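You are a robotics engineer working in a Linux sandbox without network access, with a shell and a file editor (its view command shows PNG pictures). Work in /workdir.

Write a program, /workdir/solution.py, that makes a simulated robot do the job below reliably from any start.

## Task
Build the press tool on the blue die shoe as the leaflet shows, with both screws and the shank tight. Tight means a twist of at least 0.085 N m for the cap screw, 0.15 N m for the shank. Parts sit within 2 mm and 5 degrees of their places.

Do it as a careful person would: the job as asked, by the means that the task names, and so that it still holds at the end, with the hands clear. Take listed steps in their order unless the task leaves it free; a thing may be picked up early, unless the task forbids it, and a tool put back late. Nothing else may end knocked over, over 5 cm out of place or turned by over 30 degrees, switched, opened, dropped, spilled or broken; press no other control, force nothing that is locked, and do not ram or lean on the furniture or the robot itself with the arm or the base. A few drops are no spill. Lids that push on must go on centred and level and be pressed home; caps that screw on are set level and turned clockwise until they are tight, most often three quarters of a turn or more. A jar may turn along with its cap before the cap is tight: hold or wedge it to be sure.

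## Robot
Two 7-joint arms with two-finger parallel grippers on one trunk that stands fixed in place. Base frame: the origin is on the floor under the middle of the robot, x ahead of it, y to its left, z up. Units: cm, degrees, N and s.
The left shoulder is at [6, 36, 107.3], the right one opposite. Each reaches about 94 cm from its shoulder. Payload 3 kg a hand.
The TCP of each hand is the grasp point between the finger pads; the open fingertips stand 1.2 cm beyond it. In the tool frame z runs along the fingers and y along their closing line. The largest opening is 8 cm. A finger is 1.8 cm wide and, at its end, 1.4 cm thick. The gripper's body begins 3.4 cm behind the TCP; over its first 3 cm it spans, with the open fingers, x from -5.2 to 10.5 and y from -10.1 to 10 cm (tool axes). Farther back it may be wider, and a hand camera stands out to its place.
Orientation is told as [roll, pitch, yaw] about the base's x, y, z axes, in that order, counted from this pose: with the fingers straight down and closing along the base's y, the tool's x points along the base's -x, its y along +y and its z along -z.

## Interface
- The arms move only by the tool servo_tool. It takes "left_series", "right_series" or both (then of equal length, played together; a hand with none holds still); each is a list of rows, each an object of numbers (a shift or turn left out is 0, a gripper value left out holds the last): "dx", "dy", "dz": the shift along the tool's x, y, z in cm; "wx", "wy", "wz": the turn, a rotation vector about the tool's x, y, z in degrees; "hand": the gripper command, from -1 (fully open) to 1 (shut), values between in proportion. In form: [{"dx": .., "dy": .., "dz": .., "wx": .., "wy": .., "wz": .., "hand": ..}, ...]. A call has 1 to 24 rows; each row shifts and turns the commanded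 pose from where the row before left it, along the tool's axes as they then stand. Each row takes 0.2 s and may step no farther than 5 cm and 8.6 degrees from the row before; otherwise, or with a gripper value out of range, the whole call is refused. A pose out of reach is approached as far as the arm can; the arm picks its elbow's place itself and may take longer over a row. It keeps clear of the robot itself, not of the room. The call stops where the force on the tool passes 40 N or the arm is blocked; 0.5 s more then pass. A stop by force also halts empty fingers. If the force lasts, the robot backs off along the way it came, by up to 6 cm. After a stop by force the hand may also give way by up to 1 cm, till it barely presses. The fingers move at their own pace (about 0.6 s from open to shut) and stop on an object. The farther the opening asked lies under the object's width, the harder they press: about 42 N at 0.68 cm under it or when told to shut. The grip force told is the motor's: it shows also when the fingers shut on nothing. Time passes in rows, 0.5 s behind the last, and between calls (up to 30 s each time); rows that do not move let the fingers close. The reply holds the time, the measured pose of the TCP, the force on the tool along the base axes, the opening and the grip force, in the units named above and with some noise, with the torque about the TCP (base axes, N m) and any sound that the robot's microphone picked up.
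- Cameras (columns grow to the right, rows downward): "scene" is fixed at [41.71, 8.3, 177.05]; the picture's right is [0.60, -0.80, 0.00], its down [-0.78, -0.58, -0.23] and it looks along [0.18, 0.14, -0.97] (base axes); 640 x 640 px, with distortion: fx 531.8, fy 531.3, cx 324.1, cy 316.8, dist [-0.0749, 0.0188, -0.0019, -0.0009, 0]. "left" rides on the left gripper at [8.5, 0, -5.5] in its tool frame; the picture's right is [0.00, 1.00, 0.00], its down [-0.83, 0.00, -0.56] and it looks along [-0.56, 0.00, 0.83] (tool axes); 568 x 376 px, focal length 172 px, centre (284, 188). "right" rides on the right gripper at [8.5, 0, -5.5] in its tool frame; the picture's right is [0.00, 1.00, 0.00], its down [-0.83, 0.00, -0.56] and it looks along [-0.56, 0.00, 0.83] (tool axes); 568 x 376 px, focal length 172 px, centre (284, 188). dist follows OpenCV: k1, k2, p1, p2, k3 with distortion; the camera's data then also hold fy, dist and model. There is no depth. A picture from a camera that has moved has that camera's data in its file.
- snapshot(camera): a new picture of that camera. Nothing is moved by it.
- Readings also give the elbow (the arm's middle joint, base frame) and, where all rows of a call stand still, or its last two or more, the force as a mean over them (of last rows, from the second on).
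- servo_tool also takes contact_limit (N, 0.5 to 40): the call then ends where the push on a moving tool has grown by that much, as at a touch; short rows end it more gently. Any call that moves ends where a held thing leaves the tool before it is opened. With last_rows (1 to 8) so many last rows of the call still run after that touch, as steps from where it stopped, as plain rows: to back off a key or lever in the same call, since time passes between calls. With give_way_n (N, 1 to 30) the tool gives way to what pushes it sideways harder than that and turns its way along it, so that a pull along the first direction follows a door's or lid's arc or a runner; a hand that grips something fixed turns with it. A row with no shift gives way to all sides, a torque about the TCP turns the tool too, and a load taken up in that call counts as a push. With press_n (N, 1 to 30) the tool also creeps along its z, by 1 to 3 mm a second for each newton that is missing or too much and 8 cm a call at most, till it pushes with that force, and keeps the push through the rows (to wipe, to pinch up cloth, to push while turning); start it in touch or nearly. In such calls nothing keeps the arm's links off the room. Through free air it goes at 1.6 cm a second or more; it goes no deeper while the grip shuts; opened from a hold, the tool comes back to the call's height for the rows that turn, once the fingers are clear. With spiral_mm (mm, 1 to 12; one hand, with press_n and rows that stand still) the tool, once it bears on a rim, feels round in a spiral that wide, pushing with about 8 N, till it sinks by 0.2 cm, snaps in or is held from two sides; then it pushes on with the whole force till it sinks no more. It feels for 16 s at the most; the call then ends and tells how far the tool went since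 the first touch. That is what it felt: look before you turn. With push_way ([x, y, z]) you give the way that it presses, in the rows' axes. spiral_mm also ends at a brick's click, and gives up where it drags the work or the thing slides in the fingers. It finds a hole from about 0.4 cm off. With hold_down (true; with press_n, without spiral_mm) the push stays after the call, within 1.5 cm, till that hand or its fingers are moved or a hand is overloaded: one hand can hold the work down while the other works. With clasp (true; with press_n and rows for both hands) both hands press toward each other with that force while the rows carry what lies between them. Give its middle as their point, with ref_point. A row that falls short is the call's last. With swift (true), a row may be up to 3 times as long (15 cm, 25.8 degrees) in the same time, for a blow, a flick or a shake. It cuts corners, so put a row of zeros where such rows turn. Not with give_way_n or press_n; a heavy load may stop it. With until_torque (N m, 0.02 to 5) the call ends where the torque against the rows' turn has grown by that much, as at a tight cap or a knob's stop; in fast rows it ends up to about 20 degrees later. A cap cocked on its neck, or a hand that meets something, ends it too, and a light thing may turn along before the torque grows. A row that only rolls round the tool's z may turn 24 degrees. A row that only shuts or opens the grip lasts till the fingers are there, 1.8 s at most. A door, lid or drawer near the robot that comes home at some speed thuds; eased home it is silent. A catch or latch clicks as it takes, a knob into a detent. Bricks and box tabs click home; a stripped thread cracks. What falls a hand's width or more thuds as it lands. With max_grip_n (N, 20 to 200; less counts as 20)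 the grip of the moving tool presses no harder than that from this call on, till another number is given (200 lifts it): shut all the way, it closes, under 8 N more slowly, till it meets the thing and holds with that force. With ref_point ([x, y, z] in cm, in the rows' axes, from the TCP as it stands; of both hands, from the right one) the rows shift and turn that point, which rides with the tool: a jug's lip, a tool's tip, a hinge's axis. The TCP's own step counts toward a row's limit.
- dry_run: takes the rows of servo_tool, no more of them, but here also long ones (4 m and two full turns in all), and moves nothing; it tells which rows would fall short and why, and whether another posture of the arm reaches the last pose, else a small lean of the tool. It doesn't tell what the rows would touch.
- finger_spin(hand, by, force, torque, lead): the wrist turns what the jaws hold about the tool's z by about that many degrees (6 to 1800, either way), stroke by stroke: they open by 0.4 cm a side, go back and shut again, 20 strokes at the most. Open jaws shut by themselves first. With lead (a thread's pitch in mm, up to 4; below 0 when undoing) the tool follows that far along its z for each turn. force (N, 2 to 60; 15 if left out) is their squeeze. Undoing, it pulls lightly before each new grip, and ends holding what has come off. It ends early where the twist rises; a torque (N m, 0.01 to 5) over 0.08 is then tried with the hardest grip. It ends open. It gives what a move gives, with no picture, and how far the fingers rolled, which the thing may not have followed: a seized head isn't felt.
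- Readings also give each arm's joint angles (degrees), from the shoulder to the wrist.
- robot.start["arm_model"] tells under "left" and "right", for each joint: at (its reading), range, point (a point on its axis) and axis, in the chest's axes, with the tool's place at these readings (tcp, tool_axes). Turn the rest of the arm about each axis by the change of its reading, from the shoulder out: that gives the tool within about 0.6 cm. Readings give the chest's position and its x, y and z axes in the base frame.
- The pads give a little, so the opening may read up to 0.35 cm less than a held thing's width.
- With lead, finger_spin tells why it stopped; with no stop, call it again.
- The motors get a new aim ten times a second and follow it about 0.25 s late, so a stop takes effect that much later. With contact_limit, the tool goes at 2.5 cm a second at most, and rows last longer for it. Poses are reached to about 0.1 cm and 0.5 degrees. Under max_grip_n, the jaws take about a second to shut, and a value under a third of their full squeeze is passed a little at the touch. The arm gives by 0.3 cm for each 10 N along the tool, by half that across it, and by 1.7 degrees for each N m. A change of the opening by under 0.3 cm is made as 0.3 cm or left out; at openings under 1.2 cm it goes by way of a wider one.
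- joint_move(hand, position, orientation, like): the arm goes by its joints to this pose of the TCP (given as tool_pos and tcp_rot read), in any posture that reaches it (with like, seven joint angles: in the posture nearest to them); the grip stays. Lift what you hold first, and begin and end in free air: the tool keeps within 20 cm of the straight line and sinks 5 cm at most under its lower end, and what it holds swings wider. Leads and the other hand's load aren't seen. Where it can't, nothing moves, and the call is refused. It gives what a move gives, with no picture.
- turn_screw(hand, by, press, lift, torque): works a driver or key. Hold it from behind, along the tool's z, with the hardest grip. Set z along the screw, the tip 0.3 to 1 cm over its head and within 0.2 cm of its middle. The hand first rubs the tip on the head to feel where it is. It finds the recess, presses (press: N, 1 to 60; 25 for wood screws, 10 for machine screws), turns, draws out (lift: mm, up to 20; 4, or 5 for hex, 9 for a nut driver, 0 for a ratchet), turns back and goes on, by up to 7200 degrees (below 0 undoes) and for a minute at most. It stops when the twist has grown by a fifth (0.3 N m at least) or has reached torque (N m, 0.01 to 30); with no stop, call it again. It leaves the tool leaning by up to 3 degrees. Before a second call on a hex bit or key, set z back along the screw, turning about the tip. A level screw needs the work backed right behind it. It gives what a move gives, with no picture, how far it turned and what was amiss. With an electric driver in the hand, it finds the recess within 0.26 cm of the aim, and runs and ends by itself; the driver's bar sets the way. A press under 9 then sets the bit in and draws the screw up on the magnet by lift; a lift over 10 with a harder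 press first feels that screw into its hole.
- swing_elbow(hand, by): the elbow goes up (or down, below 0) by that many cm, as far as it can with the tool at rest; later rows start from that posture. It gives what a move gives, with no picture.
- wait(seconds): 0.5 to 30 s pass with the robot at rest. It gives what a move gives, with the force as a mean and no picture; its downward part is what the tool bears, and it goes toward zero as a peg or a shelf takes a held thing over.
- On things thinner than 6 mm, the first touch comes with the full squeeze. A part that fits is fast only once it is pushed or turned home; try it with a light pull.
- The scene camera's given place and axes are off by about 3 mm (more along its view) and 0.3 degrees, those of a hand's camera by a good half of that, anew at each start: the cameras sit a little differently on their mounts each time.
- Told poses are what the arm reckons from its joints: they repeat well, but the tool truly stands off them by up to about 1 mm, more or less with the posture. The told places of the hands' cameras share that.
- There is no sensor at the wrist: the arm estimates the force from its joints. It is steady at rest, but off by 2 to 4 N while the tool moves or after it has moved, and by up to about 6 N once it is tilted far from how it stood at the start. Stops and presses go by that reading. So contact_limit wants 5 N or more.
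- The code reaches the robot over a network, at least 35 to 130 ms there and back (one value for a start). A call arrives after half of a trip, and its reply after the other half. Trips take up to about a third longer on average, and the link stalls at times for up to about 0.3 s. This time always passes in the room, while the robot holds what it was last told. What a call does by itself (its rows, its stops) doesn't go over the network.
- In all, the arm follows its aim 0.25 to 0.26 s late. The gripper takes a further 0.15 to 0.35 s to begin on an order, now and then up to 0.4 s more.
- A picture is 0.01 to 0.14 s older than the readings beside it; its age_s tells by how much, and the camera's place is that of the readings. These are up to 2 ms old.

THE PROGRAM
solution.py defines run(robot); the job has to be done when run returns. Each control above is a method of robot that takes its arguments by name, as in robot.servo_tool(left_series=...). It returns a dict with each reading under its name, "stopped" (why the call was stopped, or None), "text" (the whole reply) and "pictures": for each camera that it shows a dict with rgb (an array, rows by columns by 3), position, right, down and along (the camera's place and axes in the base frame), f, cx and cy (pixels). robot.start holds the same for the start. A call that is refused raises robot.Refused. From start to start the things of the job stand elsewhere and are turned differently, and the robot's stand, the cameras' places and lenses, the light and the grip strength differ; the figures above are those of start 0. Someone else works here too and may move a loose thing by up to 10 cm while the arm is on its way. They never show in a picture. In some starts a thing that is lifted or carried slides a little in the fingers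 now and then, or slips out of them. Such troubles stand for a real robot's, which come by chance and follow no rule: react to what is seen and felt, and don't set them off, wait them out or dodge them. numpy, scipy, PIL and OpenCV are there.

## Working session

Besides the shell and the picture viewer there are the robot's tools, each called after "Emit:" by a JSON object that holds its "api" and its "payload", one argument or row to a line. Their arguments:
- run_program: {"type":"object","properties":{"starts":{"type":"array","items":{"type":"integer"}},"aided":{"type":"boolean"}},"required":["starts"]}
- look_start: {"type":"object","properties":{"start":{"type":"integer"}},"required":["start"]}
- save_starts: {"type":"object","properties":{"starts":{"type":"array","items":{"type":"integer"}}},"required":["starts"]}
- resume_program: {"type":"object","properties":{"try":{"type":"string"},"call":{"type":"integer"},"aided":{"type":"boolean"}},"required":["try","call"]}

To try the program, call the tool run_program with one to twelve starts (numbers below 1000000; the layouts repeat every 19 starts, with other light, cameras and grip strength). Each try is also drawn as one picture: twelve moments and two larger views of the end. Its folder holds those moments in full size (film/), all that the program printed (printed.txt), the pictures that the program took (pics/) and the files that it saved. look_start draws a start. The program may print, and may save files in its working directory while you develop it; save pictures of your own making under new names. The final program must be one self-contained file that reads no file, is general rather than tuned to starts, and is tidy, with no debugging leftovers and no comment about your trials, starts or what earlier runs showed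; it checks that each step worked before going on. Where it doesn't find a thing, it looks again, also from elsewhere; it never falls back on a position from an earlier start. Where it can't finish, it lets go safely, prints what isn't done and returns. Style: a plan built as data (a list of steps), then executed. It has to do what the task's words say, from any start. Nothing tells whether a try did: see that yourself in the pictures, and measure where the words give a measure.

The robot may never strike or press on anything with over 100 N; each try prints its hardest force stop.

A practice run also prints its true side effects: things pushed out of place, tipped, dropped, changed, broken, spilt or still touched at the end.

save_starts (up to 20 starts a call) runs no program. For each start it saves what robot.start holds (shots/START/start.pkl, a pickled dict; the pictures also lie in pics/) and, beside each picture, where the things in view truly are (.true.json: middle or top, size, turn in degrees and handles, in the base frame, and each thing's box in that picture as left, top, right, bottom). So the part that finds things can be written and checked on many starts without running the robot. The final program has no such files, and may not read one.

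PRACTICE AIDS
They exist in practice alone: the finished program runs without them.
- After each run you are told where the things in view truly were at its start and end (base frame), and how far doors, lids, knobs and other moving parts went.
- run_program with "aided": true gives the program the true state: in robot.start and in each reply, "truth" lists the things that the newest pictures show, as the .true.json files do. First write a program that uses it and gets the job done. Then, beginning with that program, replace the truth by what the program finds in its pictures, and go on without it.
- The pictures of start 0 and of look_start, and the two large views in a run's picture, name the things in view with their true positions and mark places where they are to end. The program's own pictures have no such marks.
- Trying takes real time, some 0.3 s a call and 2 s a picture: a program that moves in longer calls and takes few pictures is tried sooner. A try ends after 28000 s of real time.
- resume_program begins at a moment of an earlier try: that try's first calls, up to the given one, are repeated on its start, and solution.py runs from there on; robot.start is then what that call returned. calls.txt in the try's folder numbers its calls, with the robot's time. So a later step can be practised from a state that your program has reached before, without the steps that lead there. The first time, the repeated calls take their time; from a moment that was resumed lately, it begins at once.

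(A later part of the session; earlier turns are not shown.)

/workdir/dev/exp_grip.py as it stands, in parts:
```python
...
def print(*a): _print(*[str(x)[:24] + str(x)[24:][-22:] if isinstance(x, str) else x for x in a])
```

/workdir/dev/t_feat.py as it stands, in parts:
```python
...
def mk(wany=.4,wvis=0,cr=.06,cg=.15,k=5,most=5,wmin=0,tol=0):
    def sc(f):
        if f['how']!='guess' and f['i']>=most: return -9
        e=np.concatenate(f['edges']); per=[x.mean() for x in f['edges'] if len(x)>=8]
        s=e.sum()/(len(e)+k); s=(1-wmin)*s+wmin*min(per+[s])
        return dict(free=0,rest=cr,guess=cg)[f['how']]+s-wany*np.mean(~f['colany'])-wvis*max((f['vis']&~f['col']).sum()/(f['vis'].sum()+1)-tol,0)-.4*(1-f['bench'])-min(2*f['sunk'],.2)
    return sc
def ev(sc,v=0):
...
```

```bash
cd /workdir; cat src/h_screws.py src/i_plan.py; cat dev/t_feat.py
```

```text
# -------------------------------------------------------------------------------------- screwing

STROKE = 280.0
PITCH = {SCREW: 0.1, SHANK: 0.15}
TIGHT = {SCREW: 0.22, SHANK: 0.16}    # N m, with room for the noise of the readings
SOCKET_DEPTH = 0.4


class Builder(Fitter):
    """Adds what turns: the screws, the shank and the hex driver."""

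    def at_seat(self, seat):
        place = self.shoe.pose @ seat.on(SHOE)
        return min(self.built(seat.kind), key=lambda thing: np.linalg.norm(thing.pose.pos - place.pos))

    def square(self, guide):
        """Nudges the bridge, with all that is screwed to it, till it sits truly over the guide."""
        seat, ends = Seat(BRIDGE, 0, guide, 0), [(-PILLAR_X, 0, 0), (PILLAR_X, 0, 0)]
        top = self.built(BRIDGE)[0].pose.out(BRIDGE.height * UP)
        hand, tool = self.hand_for(top), None
        for tolerance in (0.08, 0.08, 0.11, 0.15):
            views = self.look_around(hand, Pose(top + 5 * UP, FINGERS_DOWN))
            bridge, goal = self.sight_built(views, BRIDGE), self.sight_seat(views, seat)[0]
            if np.linalg.norm(bridge.out(ends) - goal.out(ends), axis=1).max() < tolerance:
                return
            tool = tool or min((bridge @ Pose((BRIDGE.height + 0.4) * UP, tool_axes(yaw)) for yaw in (0, 180)),
                               key=lambda grip: abs(hand.yaw_of(grip) - hand.easy_yaw(top)))
            self.travel(hand, tool.shifted(3 * UP), BRIDGE.width + 1.3)
            hand.feel(tool, limit=8, step=0.5)
            hand.fingers(0)
            tool = goal @ bridge.inverse() @ Pose(np.r_[hand.pose.pos[:2], tool.pos[2]], hand.pose.axes)
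            hand.settle(tool)
            hand.fingers(BRIDGE.width + 1.3)
            hand.back_off(3 * UP)
        raise Trouble(f"the bridge does not sit truly over the {guide.name}")

    def straddle(self, seat):
        """Sets open fingers round the head of a screw or the shank, ready for a stroke; gives the hand."""
        kind, bridge = seat.kind, self.built(BRIDGE)[0]
        grip = [seat.x, 0, BRIDGE.height + (1.5 if kind is SCREW else 2.2)]
        hand = self.hand_for(bridge.pose.out(grip))
        axes = tool_axes(hand.easy_yaw(bridge.pose.out(grip)) + STROKE / 2)
        self.travel(hand, Pose(bridge.pose.out(grip) + 4 * UP, axes), kind.width + 1.0)
        start = Pose(self.sight_built([hand.look()], BRIDGE).out(grip), axes)
        touched = hand.feel(start.shifted(3.5 * UP), start, limit=8, step=0.5)
        if touched and hand.pose.pos[2] > start.pos[2] + 0.3:
            hand.back_off(2 * UP)
            raise Trouble(f"the fingers met something over {seat}")
        return hand

    def run_down(self, seat):
        """Turns a screw or the shank down onto the bridge with the fingers."""
        kind, thing, hand = seat.kind, self.at_seat(seat), self.straddle(seat)
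        way = LEVEL[kind] + kind.drums[-1][0] - LEVEL[BRIDGE] - BRIDGE.height
        for _ in range(int(way / PITCH[kind] * 360 / STROKE) + 1):
            hand.follow([hand.aim] + hand.roll(hand.aim.shifted(-0.15 * UP), STROKE), 0)
            hand.follow([hand.aim] + hand.roll(hand.aim.shifted(0.15 * UP), -STROKE), kind.width + 1.0)
        hand.back_off(4 * UP)
        if not self.sight_seated(hand, thing, seat, way):
            if kind is SCREW:
                self.square(PUNCH_PLATE)
            raise Trouble(f"{seat} has not gone down")

    def tighten_by_hand(self, seat):
        hand = self.straddle(seat)
        idle = hand.idle_torque(hand.aim.pos)
        hand.fingers(0)
        hand.follow(hand.roll(hand.aim, STROKE - 20 * NOTCH, 12))
        tight = hand.wind(hand.aim.pos, 20, idle + TIGHT[seat.kind], 8)
        hand.fingers(seat.kind.width + 1.0)
        hand.back_off(4 * UP)
        if not tight:
            raise Trouble(f"{seat} is not tight yet")

    def swing_range(self, pose):
        """The tool poses, clockwise, through which the load can be turned at that pose without a break."""
        hand, thing = self.load.hand, self.load.thing
        points, runs = self.obstacles([thing]), [[]]
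        tools = [pose @ upright(0, 0, 0, yaw) @ self.load.hold for yaw in range(0, 360, NOTCH)]
        for tool in sorted(tools, key=hand.yaw_of, reverse=True):
            if np.isfinite(self.stance_cost(hand, tool, thing.kind.width, points)):
                runs[-1].append(tool)
            else:
                runs.append([])
        longest = max(runs, key=len)
        return longest[max(len(longest) - 30, 0) // 2:][:30]

    def tighten(self, seat):
        """Sets the hex driver into a screw's head and turns it till the screw is tight."""
        def socket(screw):
            return screw.pose.shifted((SCREW.height - SOCKET_DEPTH) * UP)

        def aim(views):
            thing.pose = self.sight_built(views, BRIDGE) @ upright(seat.x, 0, BRIDGE.height - SCREW.drums[-1][0])
            thing.pose = self.sight(views, thing, 0.06) or thing.pose
            return [socket(thing)]

        thing = self.at_seat(seat)
        if not self.load or len(self.swing_range(socket(thing))) < 16:
            self.return_driver()
            grasp = self.plan_grasp(self.to_hand(DRIVER), [socket(screw) for screw in self.built(SCREW)])
            if not grasp:
                raise Trouble("no grip is found for the hex driver")
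            self.take(grasp)
        hand = self.load.hand
        for _ in HOPS:
            tools = self.swing_range(socket(thing)) or self.load.tools[-1:]
            tool = self.bring(tools[0], SOCKET_DEPTH, aim)[0]
            self.stance, pivot = None, tool.out(self.load.hold.inverse().pos)
            idle = hand.idle_torque(pivot)
            hand.feel(tool.shifted(0.6 * UP), tool.shifted(-0.3 * UP), limit=15, step=0.2)
            tight = hand.wind(pivot, len(tools) - 1, idle + TIGHT[SCREW], 4)
            for _ in range(3 * tight):
                hand.twist(pivot, -NOTCH)
            hand.back_off(2 * UP)
            self.check_grip()
            self.load.misses = 0 if tight else self.load.misses + 1
            if tight:
                return
        self.return_driver()
        raise Trouble(f"the hex driver has not tightened {seat}")

    def return_driver(self):
        """Gets the hex driver into its stand, turned as it was if it can be."""
        for _ in range(4):
            driver = self.to_hand(DRIVER)[0]
            if driver.holder:
                return
            stances = [(socket, socket @ self.load.hold) for socket in self.sockets(driver) if self.load]
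            if stances and self.stance_cost(self.load.hand, stances[0][1], DRIVER.width, self.obstacles([driver])) < 20:
                self.put_down(*stances[0])
            else:
                self.set_aside(driver)
            self.recover()
        raise Trouble("the hex driver is not in its stand")

    def clear_hands(self):
        """Sets down what is still held and parks both hands."""
        if self.load:
            with suppress(Trouble):
                self.set_aside(self.load.thing)
        if self.load:
            self.lay_down()
        for hand in self.hands:
            self.make_room(hand)


# -------------------------------------------------------------------------------------- the plan

PLAN = [
    ("find the parts", Builder.find_all),
    ("measure the cameras", Builder.calibrate),
    *[(f"fetch each far {kind.name}", Builder.gather, kind) for kind in (BUSH, SPRING)],
    *[(f"put in {seat}", Builder.fit, seat) for seat in STACK + SCREWS],
    ("line up the bridge", Builder.square, PUNCH_PLATE),
    *[(f"run down {seat}", Builder.run_down, seat) for seat in SCREWS],
    *[(f"tighten {seat}", Builder.tighten, seat) for seat in SCREWS],
    ("put the hex driver back", Builder.return_driver),
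    (f"put in {TOP}", Builder.fit, TOP),
    (f"run down {TOP}", Builder.run_down, TOP),
    (f"tighten {TOP}", Builder.tighten_by_hand, TOP),
    ("square up the tool", Builder.square, SHOE),
    ("take the hands away", Builder.clear_hands),
]
ATTEMPTS = 12


def attempt(builder, name, action, *details):
    """Carries out a step, again after each trouble; tells whether it is done."""
    builder.surveyed = False
    for _ in range(ATTEMPTS):
        try:
            builder.recover()
            action(builder, *details)
            return True
        except (Trouble, builder.robot.Refused) as trouble:
            print(f"{name}: {trouble}")
    return False


def run(robot):
    builder = Builder(robot)
    for number, step in enumerate(PLAN):
        if not attempt(builder, *step):
            with suppress(Trouble, robot.Refused):
                builder.clear_hands()
            print("Not done:", "; ".join(name for name, *_ in PLAN[number:-1] or PLAN[-1:]))
            return
    print("The press tool is built.")
import pickle,numpy as np,sys
np.set_printoptions(precision=1,suppress=True)
R=pickle.load(open('/tmp/feat.pkl','rb'))
def mk(wany=.4,wvis=0,cr=.06,cg=.15,k=5,most=5,wmin=0,tol=0):
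    def sc(f):
        if f['how']!='guess' and f['i']>=most: return -9
        e=np.concatenate(f['edges']); per=[x.mean() for x in f['edges'] if len(x)>=8]
        s=e.sum()/(len(e)+k); s=(1-wmin)*s+wmin*min(per+[s])
        return dict(free=0,rest=cr,guess=cg)[f['how']]+s-wany*np.mean(~f['colany'])-wvis*max((f['vis']&~f['col']).sum()/(f['vis'].sum()+1)-tol,0)-.4*(1-f['bench'])-min(2*f['sunk'],.2)
    return sc
def ev(sc,v=0):
    out=[]
    for name,S in (('close',[r for r in R if r['spread']<5]),('wide',[r for r in R if r['spread']>5])):
        tp=[];fp=[];miss=0
        for r in S:
            b=max(r['F'],key=sc)
            if b['err']<.8: tp.append(sc(b))
            elif b['err']>2.2: fp.append(sc(b))
            miss+=r['there'] and b['err']>=.8
            t=max([f for f in r['F'] if f['err']<.8],key=sc,default=None)
            if v and ((r['there'] and (b['err']>=.8 or (name=='close' and sc(b)<v))) or (name=='close' and b['err']>2.2 and sc(b)>v-.08)): print('  ',r['run'][2:].replace('start',''),r['n'],r['kind'][-6:],r['spread'],'%.2f'%sc(b),b['how'],b['mid'],'t%.0f e%.1f'%(b['tilt'],b['err']),'true',t and '%.2f %s'%(sc(t),t['how']),r['there'] and r['T'][0]['tilt'])
        out.append('%s tp %d q5,20 %.2f %.2f miss %d fp top %s'%(name,len(tp),*np.percentile(tp,[5,20]),miss,' '.join('%.2f'%x for x in np.sort(fp)[::-1][[0,2,5,10,20]])))
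    return ' | '.join(out)
if __name__=='__main__':
  for k in ({},dict(most=8),dict(wany=0,wvis=.4),dict(wany=.2,wvis=.25),dict(wany=0,wvis=.6,tol=.35),dict(wany=0,wvis=.6,tol=.35,cg=.22),dict(wany=0,wvis=.6,tol=.35,wmin=.4),dict(wany=0,wvis=.6,tol=.35,cr=.12)): print(k,ev(mk(**k)))
```

```bash
cd /workdir; ls -la /tmp/feat.pkl; cd dev; python3 -c "
from t_feat import *
print(ev(mk(wany=0,wvis=.6,tol=.35,cg=.22),v=.55))
print(ev(mk()))
"; cat c_feat2.py
```

```text
-rw-r--r-- 1 agent agent 14961582 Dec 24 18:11 /tmp/feat.pkl
   3_32 280 e bush 3.0 0.86 rest [71.1  7.5 75. ] t90 e99.0 true None False
   3_32 320 e bush 3.0 0.95 rest [65.2 13.2 75.1] t0 e99.0 true None False
   7_38 508 punch 3.0 0.53 guess [66.   8.5 80.8] t0 e0.1 true 0.53 guess 0
   7_49 470 punch 3.0 0.49 guess [65.9  3.4 80.8] t0 e0.1 true 0.49 guess 0
   7_49 489 punch 3.0 0.43 guess [65.9  3.4 80.8] t0 e0.1 true 0.43 guess 0
   9_38 457 punch 3.0 0.49 guess [66.   8.5 80.8] t0 e0.1 true 0.49 guess 0
   9_38 500 punch 3.0 0.57 rest [68.5  8.8 76.9] t86 e4.6 true None False
   9_39 717  screw 3.0 0.52 free [58.9 21.6 78.1] t159 e7.0 true None False
   9_40 116 pillar 3.0 0.70 rest [74.2 10.2 77.3] t90 e1.0 true 0.68 rest 90
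   9_40 173 pillar 3.0 0.60 rest [77.4  8.7 74.7] t90 e12.9 true None False
   9_40 383 e bush 3.0 0.93 rest [82.5 20.9 75.1] t0 e99.0 true None False
   9_44 1011 shank 3.0 0.92 guess [46.6 -0.7 76. ] t180 e99.0 true None False
   9_44 1030 shank 3.0 0.97 guess [46.6 -0.7 76. ] t180 e99.0 true None False
   9_44 1049 shank 3.0 0.72 rest [46.7 -0.7 76. ] t180 e99.0 true None False
   9_44 1068 shank 3.0 0.69 rest [46.6 -0.7 76. ] t180 e99.0 true None False
   9_44 1110 shank 3.0 0.73 rest [46.6 -0.7 76. ] t180 e99.0 true None False
   9_44 1201 shank 3.0 0.87 guess [46.6 -6.3 76. ] t180 e3.0 true None False
   9_44 1230 shank 3.0 0.90 guess [46.6 -6.1 76. ] t180 e2.8 true None False
   9_44 1320 shank 3.0 0.74 guess [47.2 -3.4 76. ] t180 e99.0 true None False
   9_44 1339 shank 3.0 0.79 guess [47.3 -3.4 76. ] t180 e99.0 true None False
   9_44 1361 shank 3.0 0.70 rest [ 62.6 -11.1  79.8] t90 e99.0 true None False
   9_44 1381 shank 3.0 0.78 guess [47.2 -3.3 76. ] t180 e99.0 true None False
   9_49 396  plate 3.0 0.80 free [ 59.4 -19.9  76.2] t0 e13.7 true None False
   9_49 457  plate 3.0 0.95 guess [66.   2.  78.1] t0 e10.3 true None False
   9_49 489  plate 3.0 0.81 guess [65.9  1.8 78.1] t0 e10.1 true None False
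   9_49 554  plate 3.0 0.94 guess [66.   2.  78.1] t0 e10.3 true None False
   9_49 583  plate 3.0 0.97 guess [66.   2.  78.1] t0 e10.3 true None False
   9_49 611  plate 3.0 0.94 guess [65.9  2.1 78.1] t0 e10.3 true None False
   9_49 644  plate 3.0 0.84 guess [66.   1.8 78.1] t0 e10.1 true None False
   9_49 706  plate 3.0 0.84 guess [65.9  1.9 78.1] t0 e10.2 true None False
   9_53 683 punch 3.0 0.54 guess [55.9 -9.5 80.8] t0 e0.1 true 0.54 guess 0
   9_53 830 punch 3.0 0.48 rest [ 57.3 -39.5  74.5] t86 e30.7 true None False
   9_53 841 punch 3.0 0.63 free [ 58.6 -11.5  77.5] t97 e4.6 true 0.52 guess 0
   9_53 850 punch 3.0 0.56 rest [58.4 -9.2 76.9] t86 e4.6 true None False
   9_54 866 driver 3.0 0.60 rest [76.4 -9.7 75.4] t90 e0.8 true 0.32 free 92
   9_55 488 punch 3.0 0.42 guess [56.   8.5 80.8] t0 e0.1 true 0.42 guess 0
   9_55 519 punch 3.0 0.52 rest [58.4  8.8 76.9] t86 e4.6 true None False
   9_55 560 punch 3.0 0.65 rest [54.2  9.9 79. ] t86 e2.8 true 0.56 guess 0
   9_56 472 punch 3.0 0.55 free [59.5  7.3 77.5] t117 e18.3 true None False
   9_56 505 punch 3.0 0.44 guess [71.  -6.6 80.8] t0 e0.1 true 0.44 guess 0
   7_38 436 punch 16.0 0.67 free [58.4 23.6 78. ] t133 e17.1 true 0.58 guess 0
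   7_38 476 punch 34 0.51 guess [53.4 39.1 77.3] t0 e33.3 true 0.22 guess 0
   7_41 900  screw 34 0.70 free [53.  -0.1 75.7] t114 e1.4 true 0.68 rest 84
   7_49 480 punch 34 0.31 guess [65.9  3.5 88.7] t0 e7.9 true 0.30 guess 0
   9_38 479 punch 34 0.51 guess [53.3 39.1 77.3] t0 e33.3 true 0.26 guess 0
   9_49 266  plate 34 0.68 free [60.7 -5.7 77.1] t67 e1.4 true 0.66 free 61
   9_53 122 pillar 16.0 0.89 free [56.   9.9 77.3] t128 e1.0 true 0.83 free 113
   9_53 808 punch 34 0.49 free [ 57.2 -37.4  76.7] t116 e28.2 true 0.48 guess 0
   9_53 860 punch 16.0 0.47 free [51.3  5.7 76.2] t144 e16.5 true 0.46 guess 0
   9_54 884 driver 34 0.67 rest [76.4 -9.7 75.4] t90 e0.8 true 0.64 rest 92
   9_55 455 punch 16.0 0.54 free [55.5 22.2 77.9] t121 e14.1 true 0.37 guess 0
   9_55 498 punch 34 0.48 guess [55.  37.5 77.3] t0 e29.3 true 0.32 guess 0
   9_56 442 punch 16.0 0.58 free [60.9  6.5 76.9] t111 e17.0 true 0.32 guess 1
   9_56 484 punch 34 0.43 free [ 51.6 -12.4  78.4] t124 e20.4 true 0.37 guess 0
   9_56 797 punch 34 0.32 guess [71.1 -9.7 80.8] t0 e10.6 true None 86
   9_56 911 punch 34 0.32 rest [50.2 13.  74.5] t86 e38.9 true None 86
   9_56 1028 punch 34 0.32 rest [50.2 12.6 74.5] t86 e38.6 true None 86
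close tp 158 q5,20 0.54 0.73 miss 4 fp top 0.97 0.95 0.94 0.86 0.70 | wide tp 82 q5,20 0.50 0.67 miss 17 fp top 0.94 0.92 0.84 0.51 0.33
close tp 148 q5,20 0.61 0.74 miss 13 fp top 0.90 0.88 0.86 0.79 0.65 | wide tp 75 q5,20 0.58 0.74 miss 24 fp top 0.89 0.87 0.77 0.58 0.43
import os; os.environ['OMP_NUM_THREADS']=os.environ['OPENBLAS_NUM_THREADS']='1'
import sys, glob, time; sys.path.insert(0,'/workdir/dev')
from show import *
from multiprocessing import Pool
cv2.setNumThreads(1)
def job(r):
    d=load(r); C=pickle.load(open(f'/tmp/cand_{r}.pkl','rb')); R=[]
    for L in d.get('locs',[])[:45]:
        views=[view(d,n) for n in L['n']]; kind=KINDS[L['kind']]; near=L['near']; spread=L['spread']; allo=things(L['others'])
        others=[o for o in allo if np.abs(o.pose.pos-near)[:2].max()<spread+14]; E=[Evidence(v,kind,others) for v in views]
        T=[t for n,v in d['views'].items() if -12<n-L['n'][1]<14 for t in v['truth'] if t['name'].endswith(kind.name) and all(o.kind is not kind or np.linalg.norm(o.middle-t['centre'])>1 for o in allo)]
        free=[refine(views,kind,Pose(*p),(.3,.3,.3,4,4,4),others=others)[0] for p in C[L['n'][-1]]]
        G=[Pose(*g) for g in L['guesses']]+[allo[0].pose@s.on(SHOE) for s in STACK+SCREWS+[TOP] if s.kind is kind and r<'029']
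        cands=[('free',i,p) for i,p in enumerate(free)]+[('rest',i,q) for i,p in enumerate(free) for q in come_to_rest(kind,p,others)]+[('guess',i,g) for i,g in enumerate(G) if np.abs(g.pos-near)[:2].max()<spread]
        F=[]
        for how,i,pose in cands:
            if how!='free': pose=refine(views,kind,pose,(.2,.2,0,0,0,5*bool(kind.box or pose.tilt)),others=others)[0]
            th=Thing(kind,pose); around=arc((*th.middle[:2],TABLE),max(kind.height,kind.width,*kind.box)/2+1,24)[0]; P=pose.out(core(kind))
            F.append(dict(how=how,i=i,mid=th.middle,tilt=pose.tilt,edges=[e.rate_closely(pose) for e in E],
              col=np.array([e.fits(kind.colour,P,[]) for e in E]),vis=np.array([e.view.shows(P)&~np.any([o.hides(P,e.view.camera.pos,0.15) for o in others]+[P[:,0]<0],0) for e in E]),
              colany=np.any([e.fits(kind.colour,P,others) for e in E],0),bench=np.any([e.fits('green',around,others+[th]) for e in E],0).mean(),
              sunk=np.mean(buried(pose.out(skin(kind))+.15*UP,others))*(pose.tilt>12),poss=possible(kind,th.middle[None],pose.axes[None],others)[0],
              err=min([np.linalg.norm(th.middle-t['centre']) for t in T],default=99)))
        R.append(dict(run=r,n=L['n'][-1],kind=kind.name,spread=spread,F=F,there=any(np.abs(near-t['centre'])[:2].max()<spread for t in T),T=T[:1]))
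    return R
if __name__=='__main__':
    t=time.time(); runs=[os.path.basename(r) for r in sorted(glob.glob('/workdir/runs/02[3679]_*'))]
    pickle.dump(sum(Pool(2).map(job,runs,1),[]),open('/tmp/feat.pkl','wb')); print(time.time()-t)
```

```bash
cd /workdir/dev; python3 -c "
import t_feat
from t_feat import *
def seat(r): return r['kind']=='punch' and r['T'] and r['T'][0]['centre'][2]>80
def unl(r): return not r['T'] or (r['run'].endswith('49') and 'plate' in r['kind'] and r['run'].startswith('029') and r['n']>390) or (r['run'].startswith('029') and r['run'].endswith('44') and r['kind']=='shank')
t_feat.R=[r for r in R if not seat(r) and not unl(r)]
for k in ({},dict(wany=0,wvis=.6,tol=.35),dict(wany=0,wvis=.6,tol=.35,cg=.22),dict(wany=.2,wvis=.4,tol=.35)): print(k,ev(mk(**k),v=.6))
"
```

```text
   9_38 1074 driver 3.0 0.53 rest [69.2  4.6 77.8] t90 e16.9 true None False
   9_40 116 pillar 3.0 0.70 rest [74.2 10.2 77.3] t90 e1.0 true 0.68 rest 90
   9_40 173 pillar 3.0 0.60 rest [77.4  8.7 74.7] t90 e12.9 true None False
   9_54 866 driver 3.0 0.60 rest [76.4 -9.7 75.4] t90 e0.8 true 0.32 free 92
   7_41 900  screw 34 0.70 free [53.  -0.1 75.7] t114 e1.4 true 0.68 rest 84
   9_49 266  plate 34 0.68 free [60.7 -5.7 77.1] t67 e1.4 true 0.66 free 61
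   9_53 122 pillar 16.0 0.89 free [56.   9.9 77.3] t128 e1.0 true 0.83 free 113
   9_54 884 driver 34 0.67 rest [76.4 -9.7 75.4] t90 e0.8 true 0.64 rest 92
   9_56 797 punch 34 0.26 rest [50.2 13.4 74.5] t86 e39.1 true None 86
   9_56 911 punch 34 0.26 rest [50.2 13.  74.5] t86 e38.9 true None 86
   9_56 1028 punch 34 0.29 rest [50.2 12.6 74.5] t86 e38.6 true None 86Traceback (most recent call last):
  File "<string>", line 7, in <module>
    for k in ({},dict(wany=0,wvis=.6,tol=.35),dict(wany=0,wvis=.6,tol=.35,cg=.22),dict(wany=.2,wvis=.4,tol=.35)): print(k,ev(mk(**k),v=.6))
                                                                                                                          ~~^^^^^^^^^^^^^^
  File "/workdir/dev/t_feat.py", line 22, in ev
    out.append('%s tp %d q5,20 %.2f %.2f miss %d fp top %s'%(name,len(tp),*np.percentile(tp,[5,20]),miss,' '.join('%.2f'%x for x in np.sort(fp)[::-1][[0,2,5,10,20]])))
                                                                                                                                    ~~~~~~~~~~~~~~~~~^^^^^^^^^^^^^^^
IndexError: index 10 is out of bounds for axis 0 with size 6
```

```bash
cd /workdir/dev; sed -i 's/\[::-1\]\[\[0,2,5,10,20\]\]/[::-1][:5]/' t_feat.py; python3 -c "
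import t_feat
from t_feat import *
def seat(r): return r['kind']=='punch' and r['T'] and r['T'][0]['centre'][2]>80
def unl(r): return not r['T'] or (r['run'].endswith('49') and 'plate' in r['kind'] and r['run'].startswith('029') and r['n']>390) or (r['run'].startswith('029') and r['run'].endswith('44') and r['kind']=='shank')
t_feat.R=[r for r in R if not seat(r) and not unl(r)]
for k in ({},dict(wany=0,wvis=.6,tol=.35),dict(wany=0,wvis=.6,tol=.35,cg=.22),dict(wany=.2,wvis=.4,tol=.35)): print(k,ev(mk(**k)))
"
```

```text
{} close tp 124 q5,20 0.66 0.79 miss 2 fp top 0.60 0.53 0.52 0.51 0.48 | wide tp 67 q5,20 0.66 0.78 miss 7 fp top 0.45 0.43 0.29 0.29 0.26
{'wany': 0, 'wvis': 0.6, 'tol': 0.35} close tp 125 q5,20 0.66 0.79 miss 2 fp top 0.60 0.52 0.46 0.46 0.42 | wide tp 67 q5,20 0.66 0.78 miss 7 fp top 0.45 0.43 0.32 0.32 0.30
{'wany': 0, 'wvis': 0.6, 'tol': 0.35, 'cg': 0.22} close tp 125 q5,20 0.66 0.79 miss 2 fp top 0.60 0.52 0.46 0.46 0.42 | wide tp 67 q5,20 0.66 0.78 miss 7 fp top 0.45 0.43 0.34 0.32 0.32
{'wany': 0.2, 'wvis': 0.4, 'tol': 0.35} close tp 124 q5,20 0.66 0.79 miss 2 fp top 0.60 0.52 0.46 0.42 0.41 | wide tp 67 q5,20 0.66 0.78 miss 7 fp top 0.45 0.43 0.30 0.29 0.29
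```

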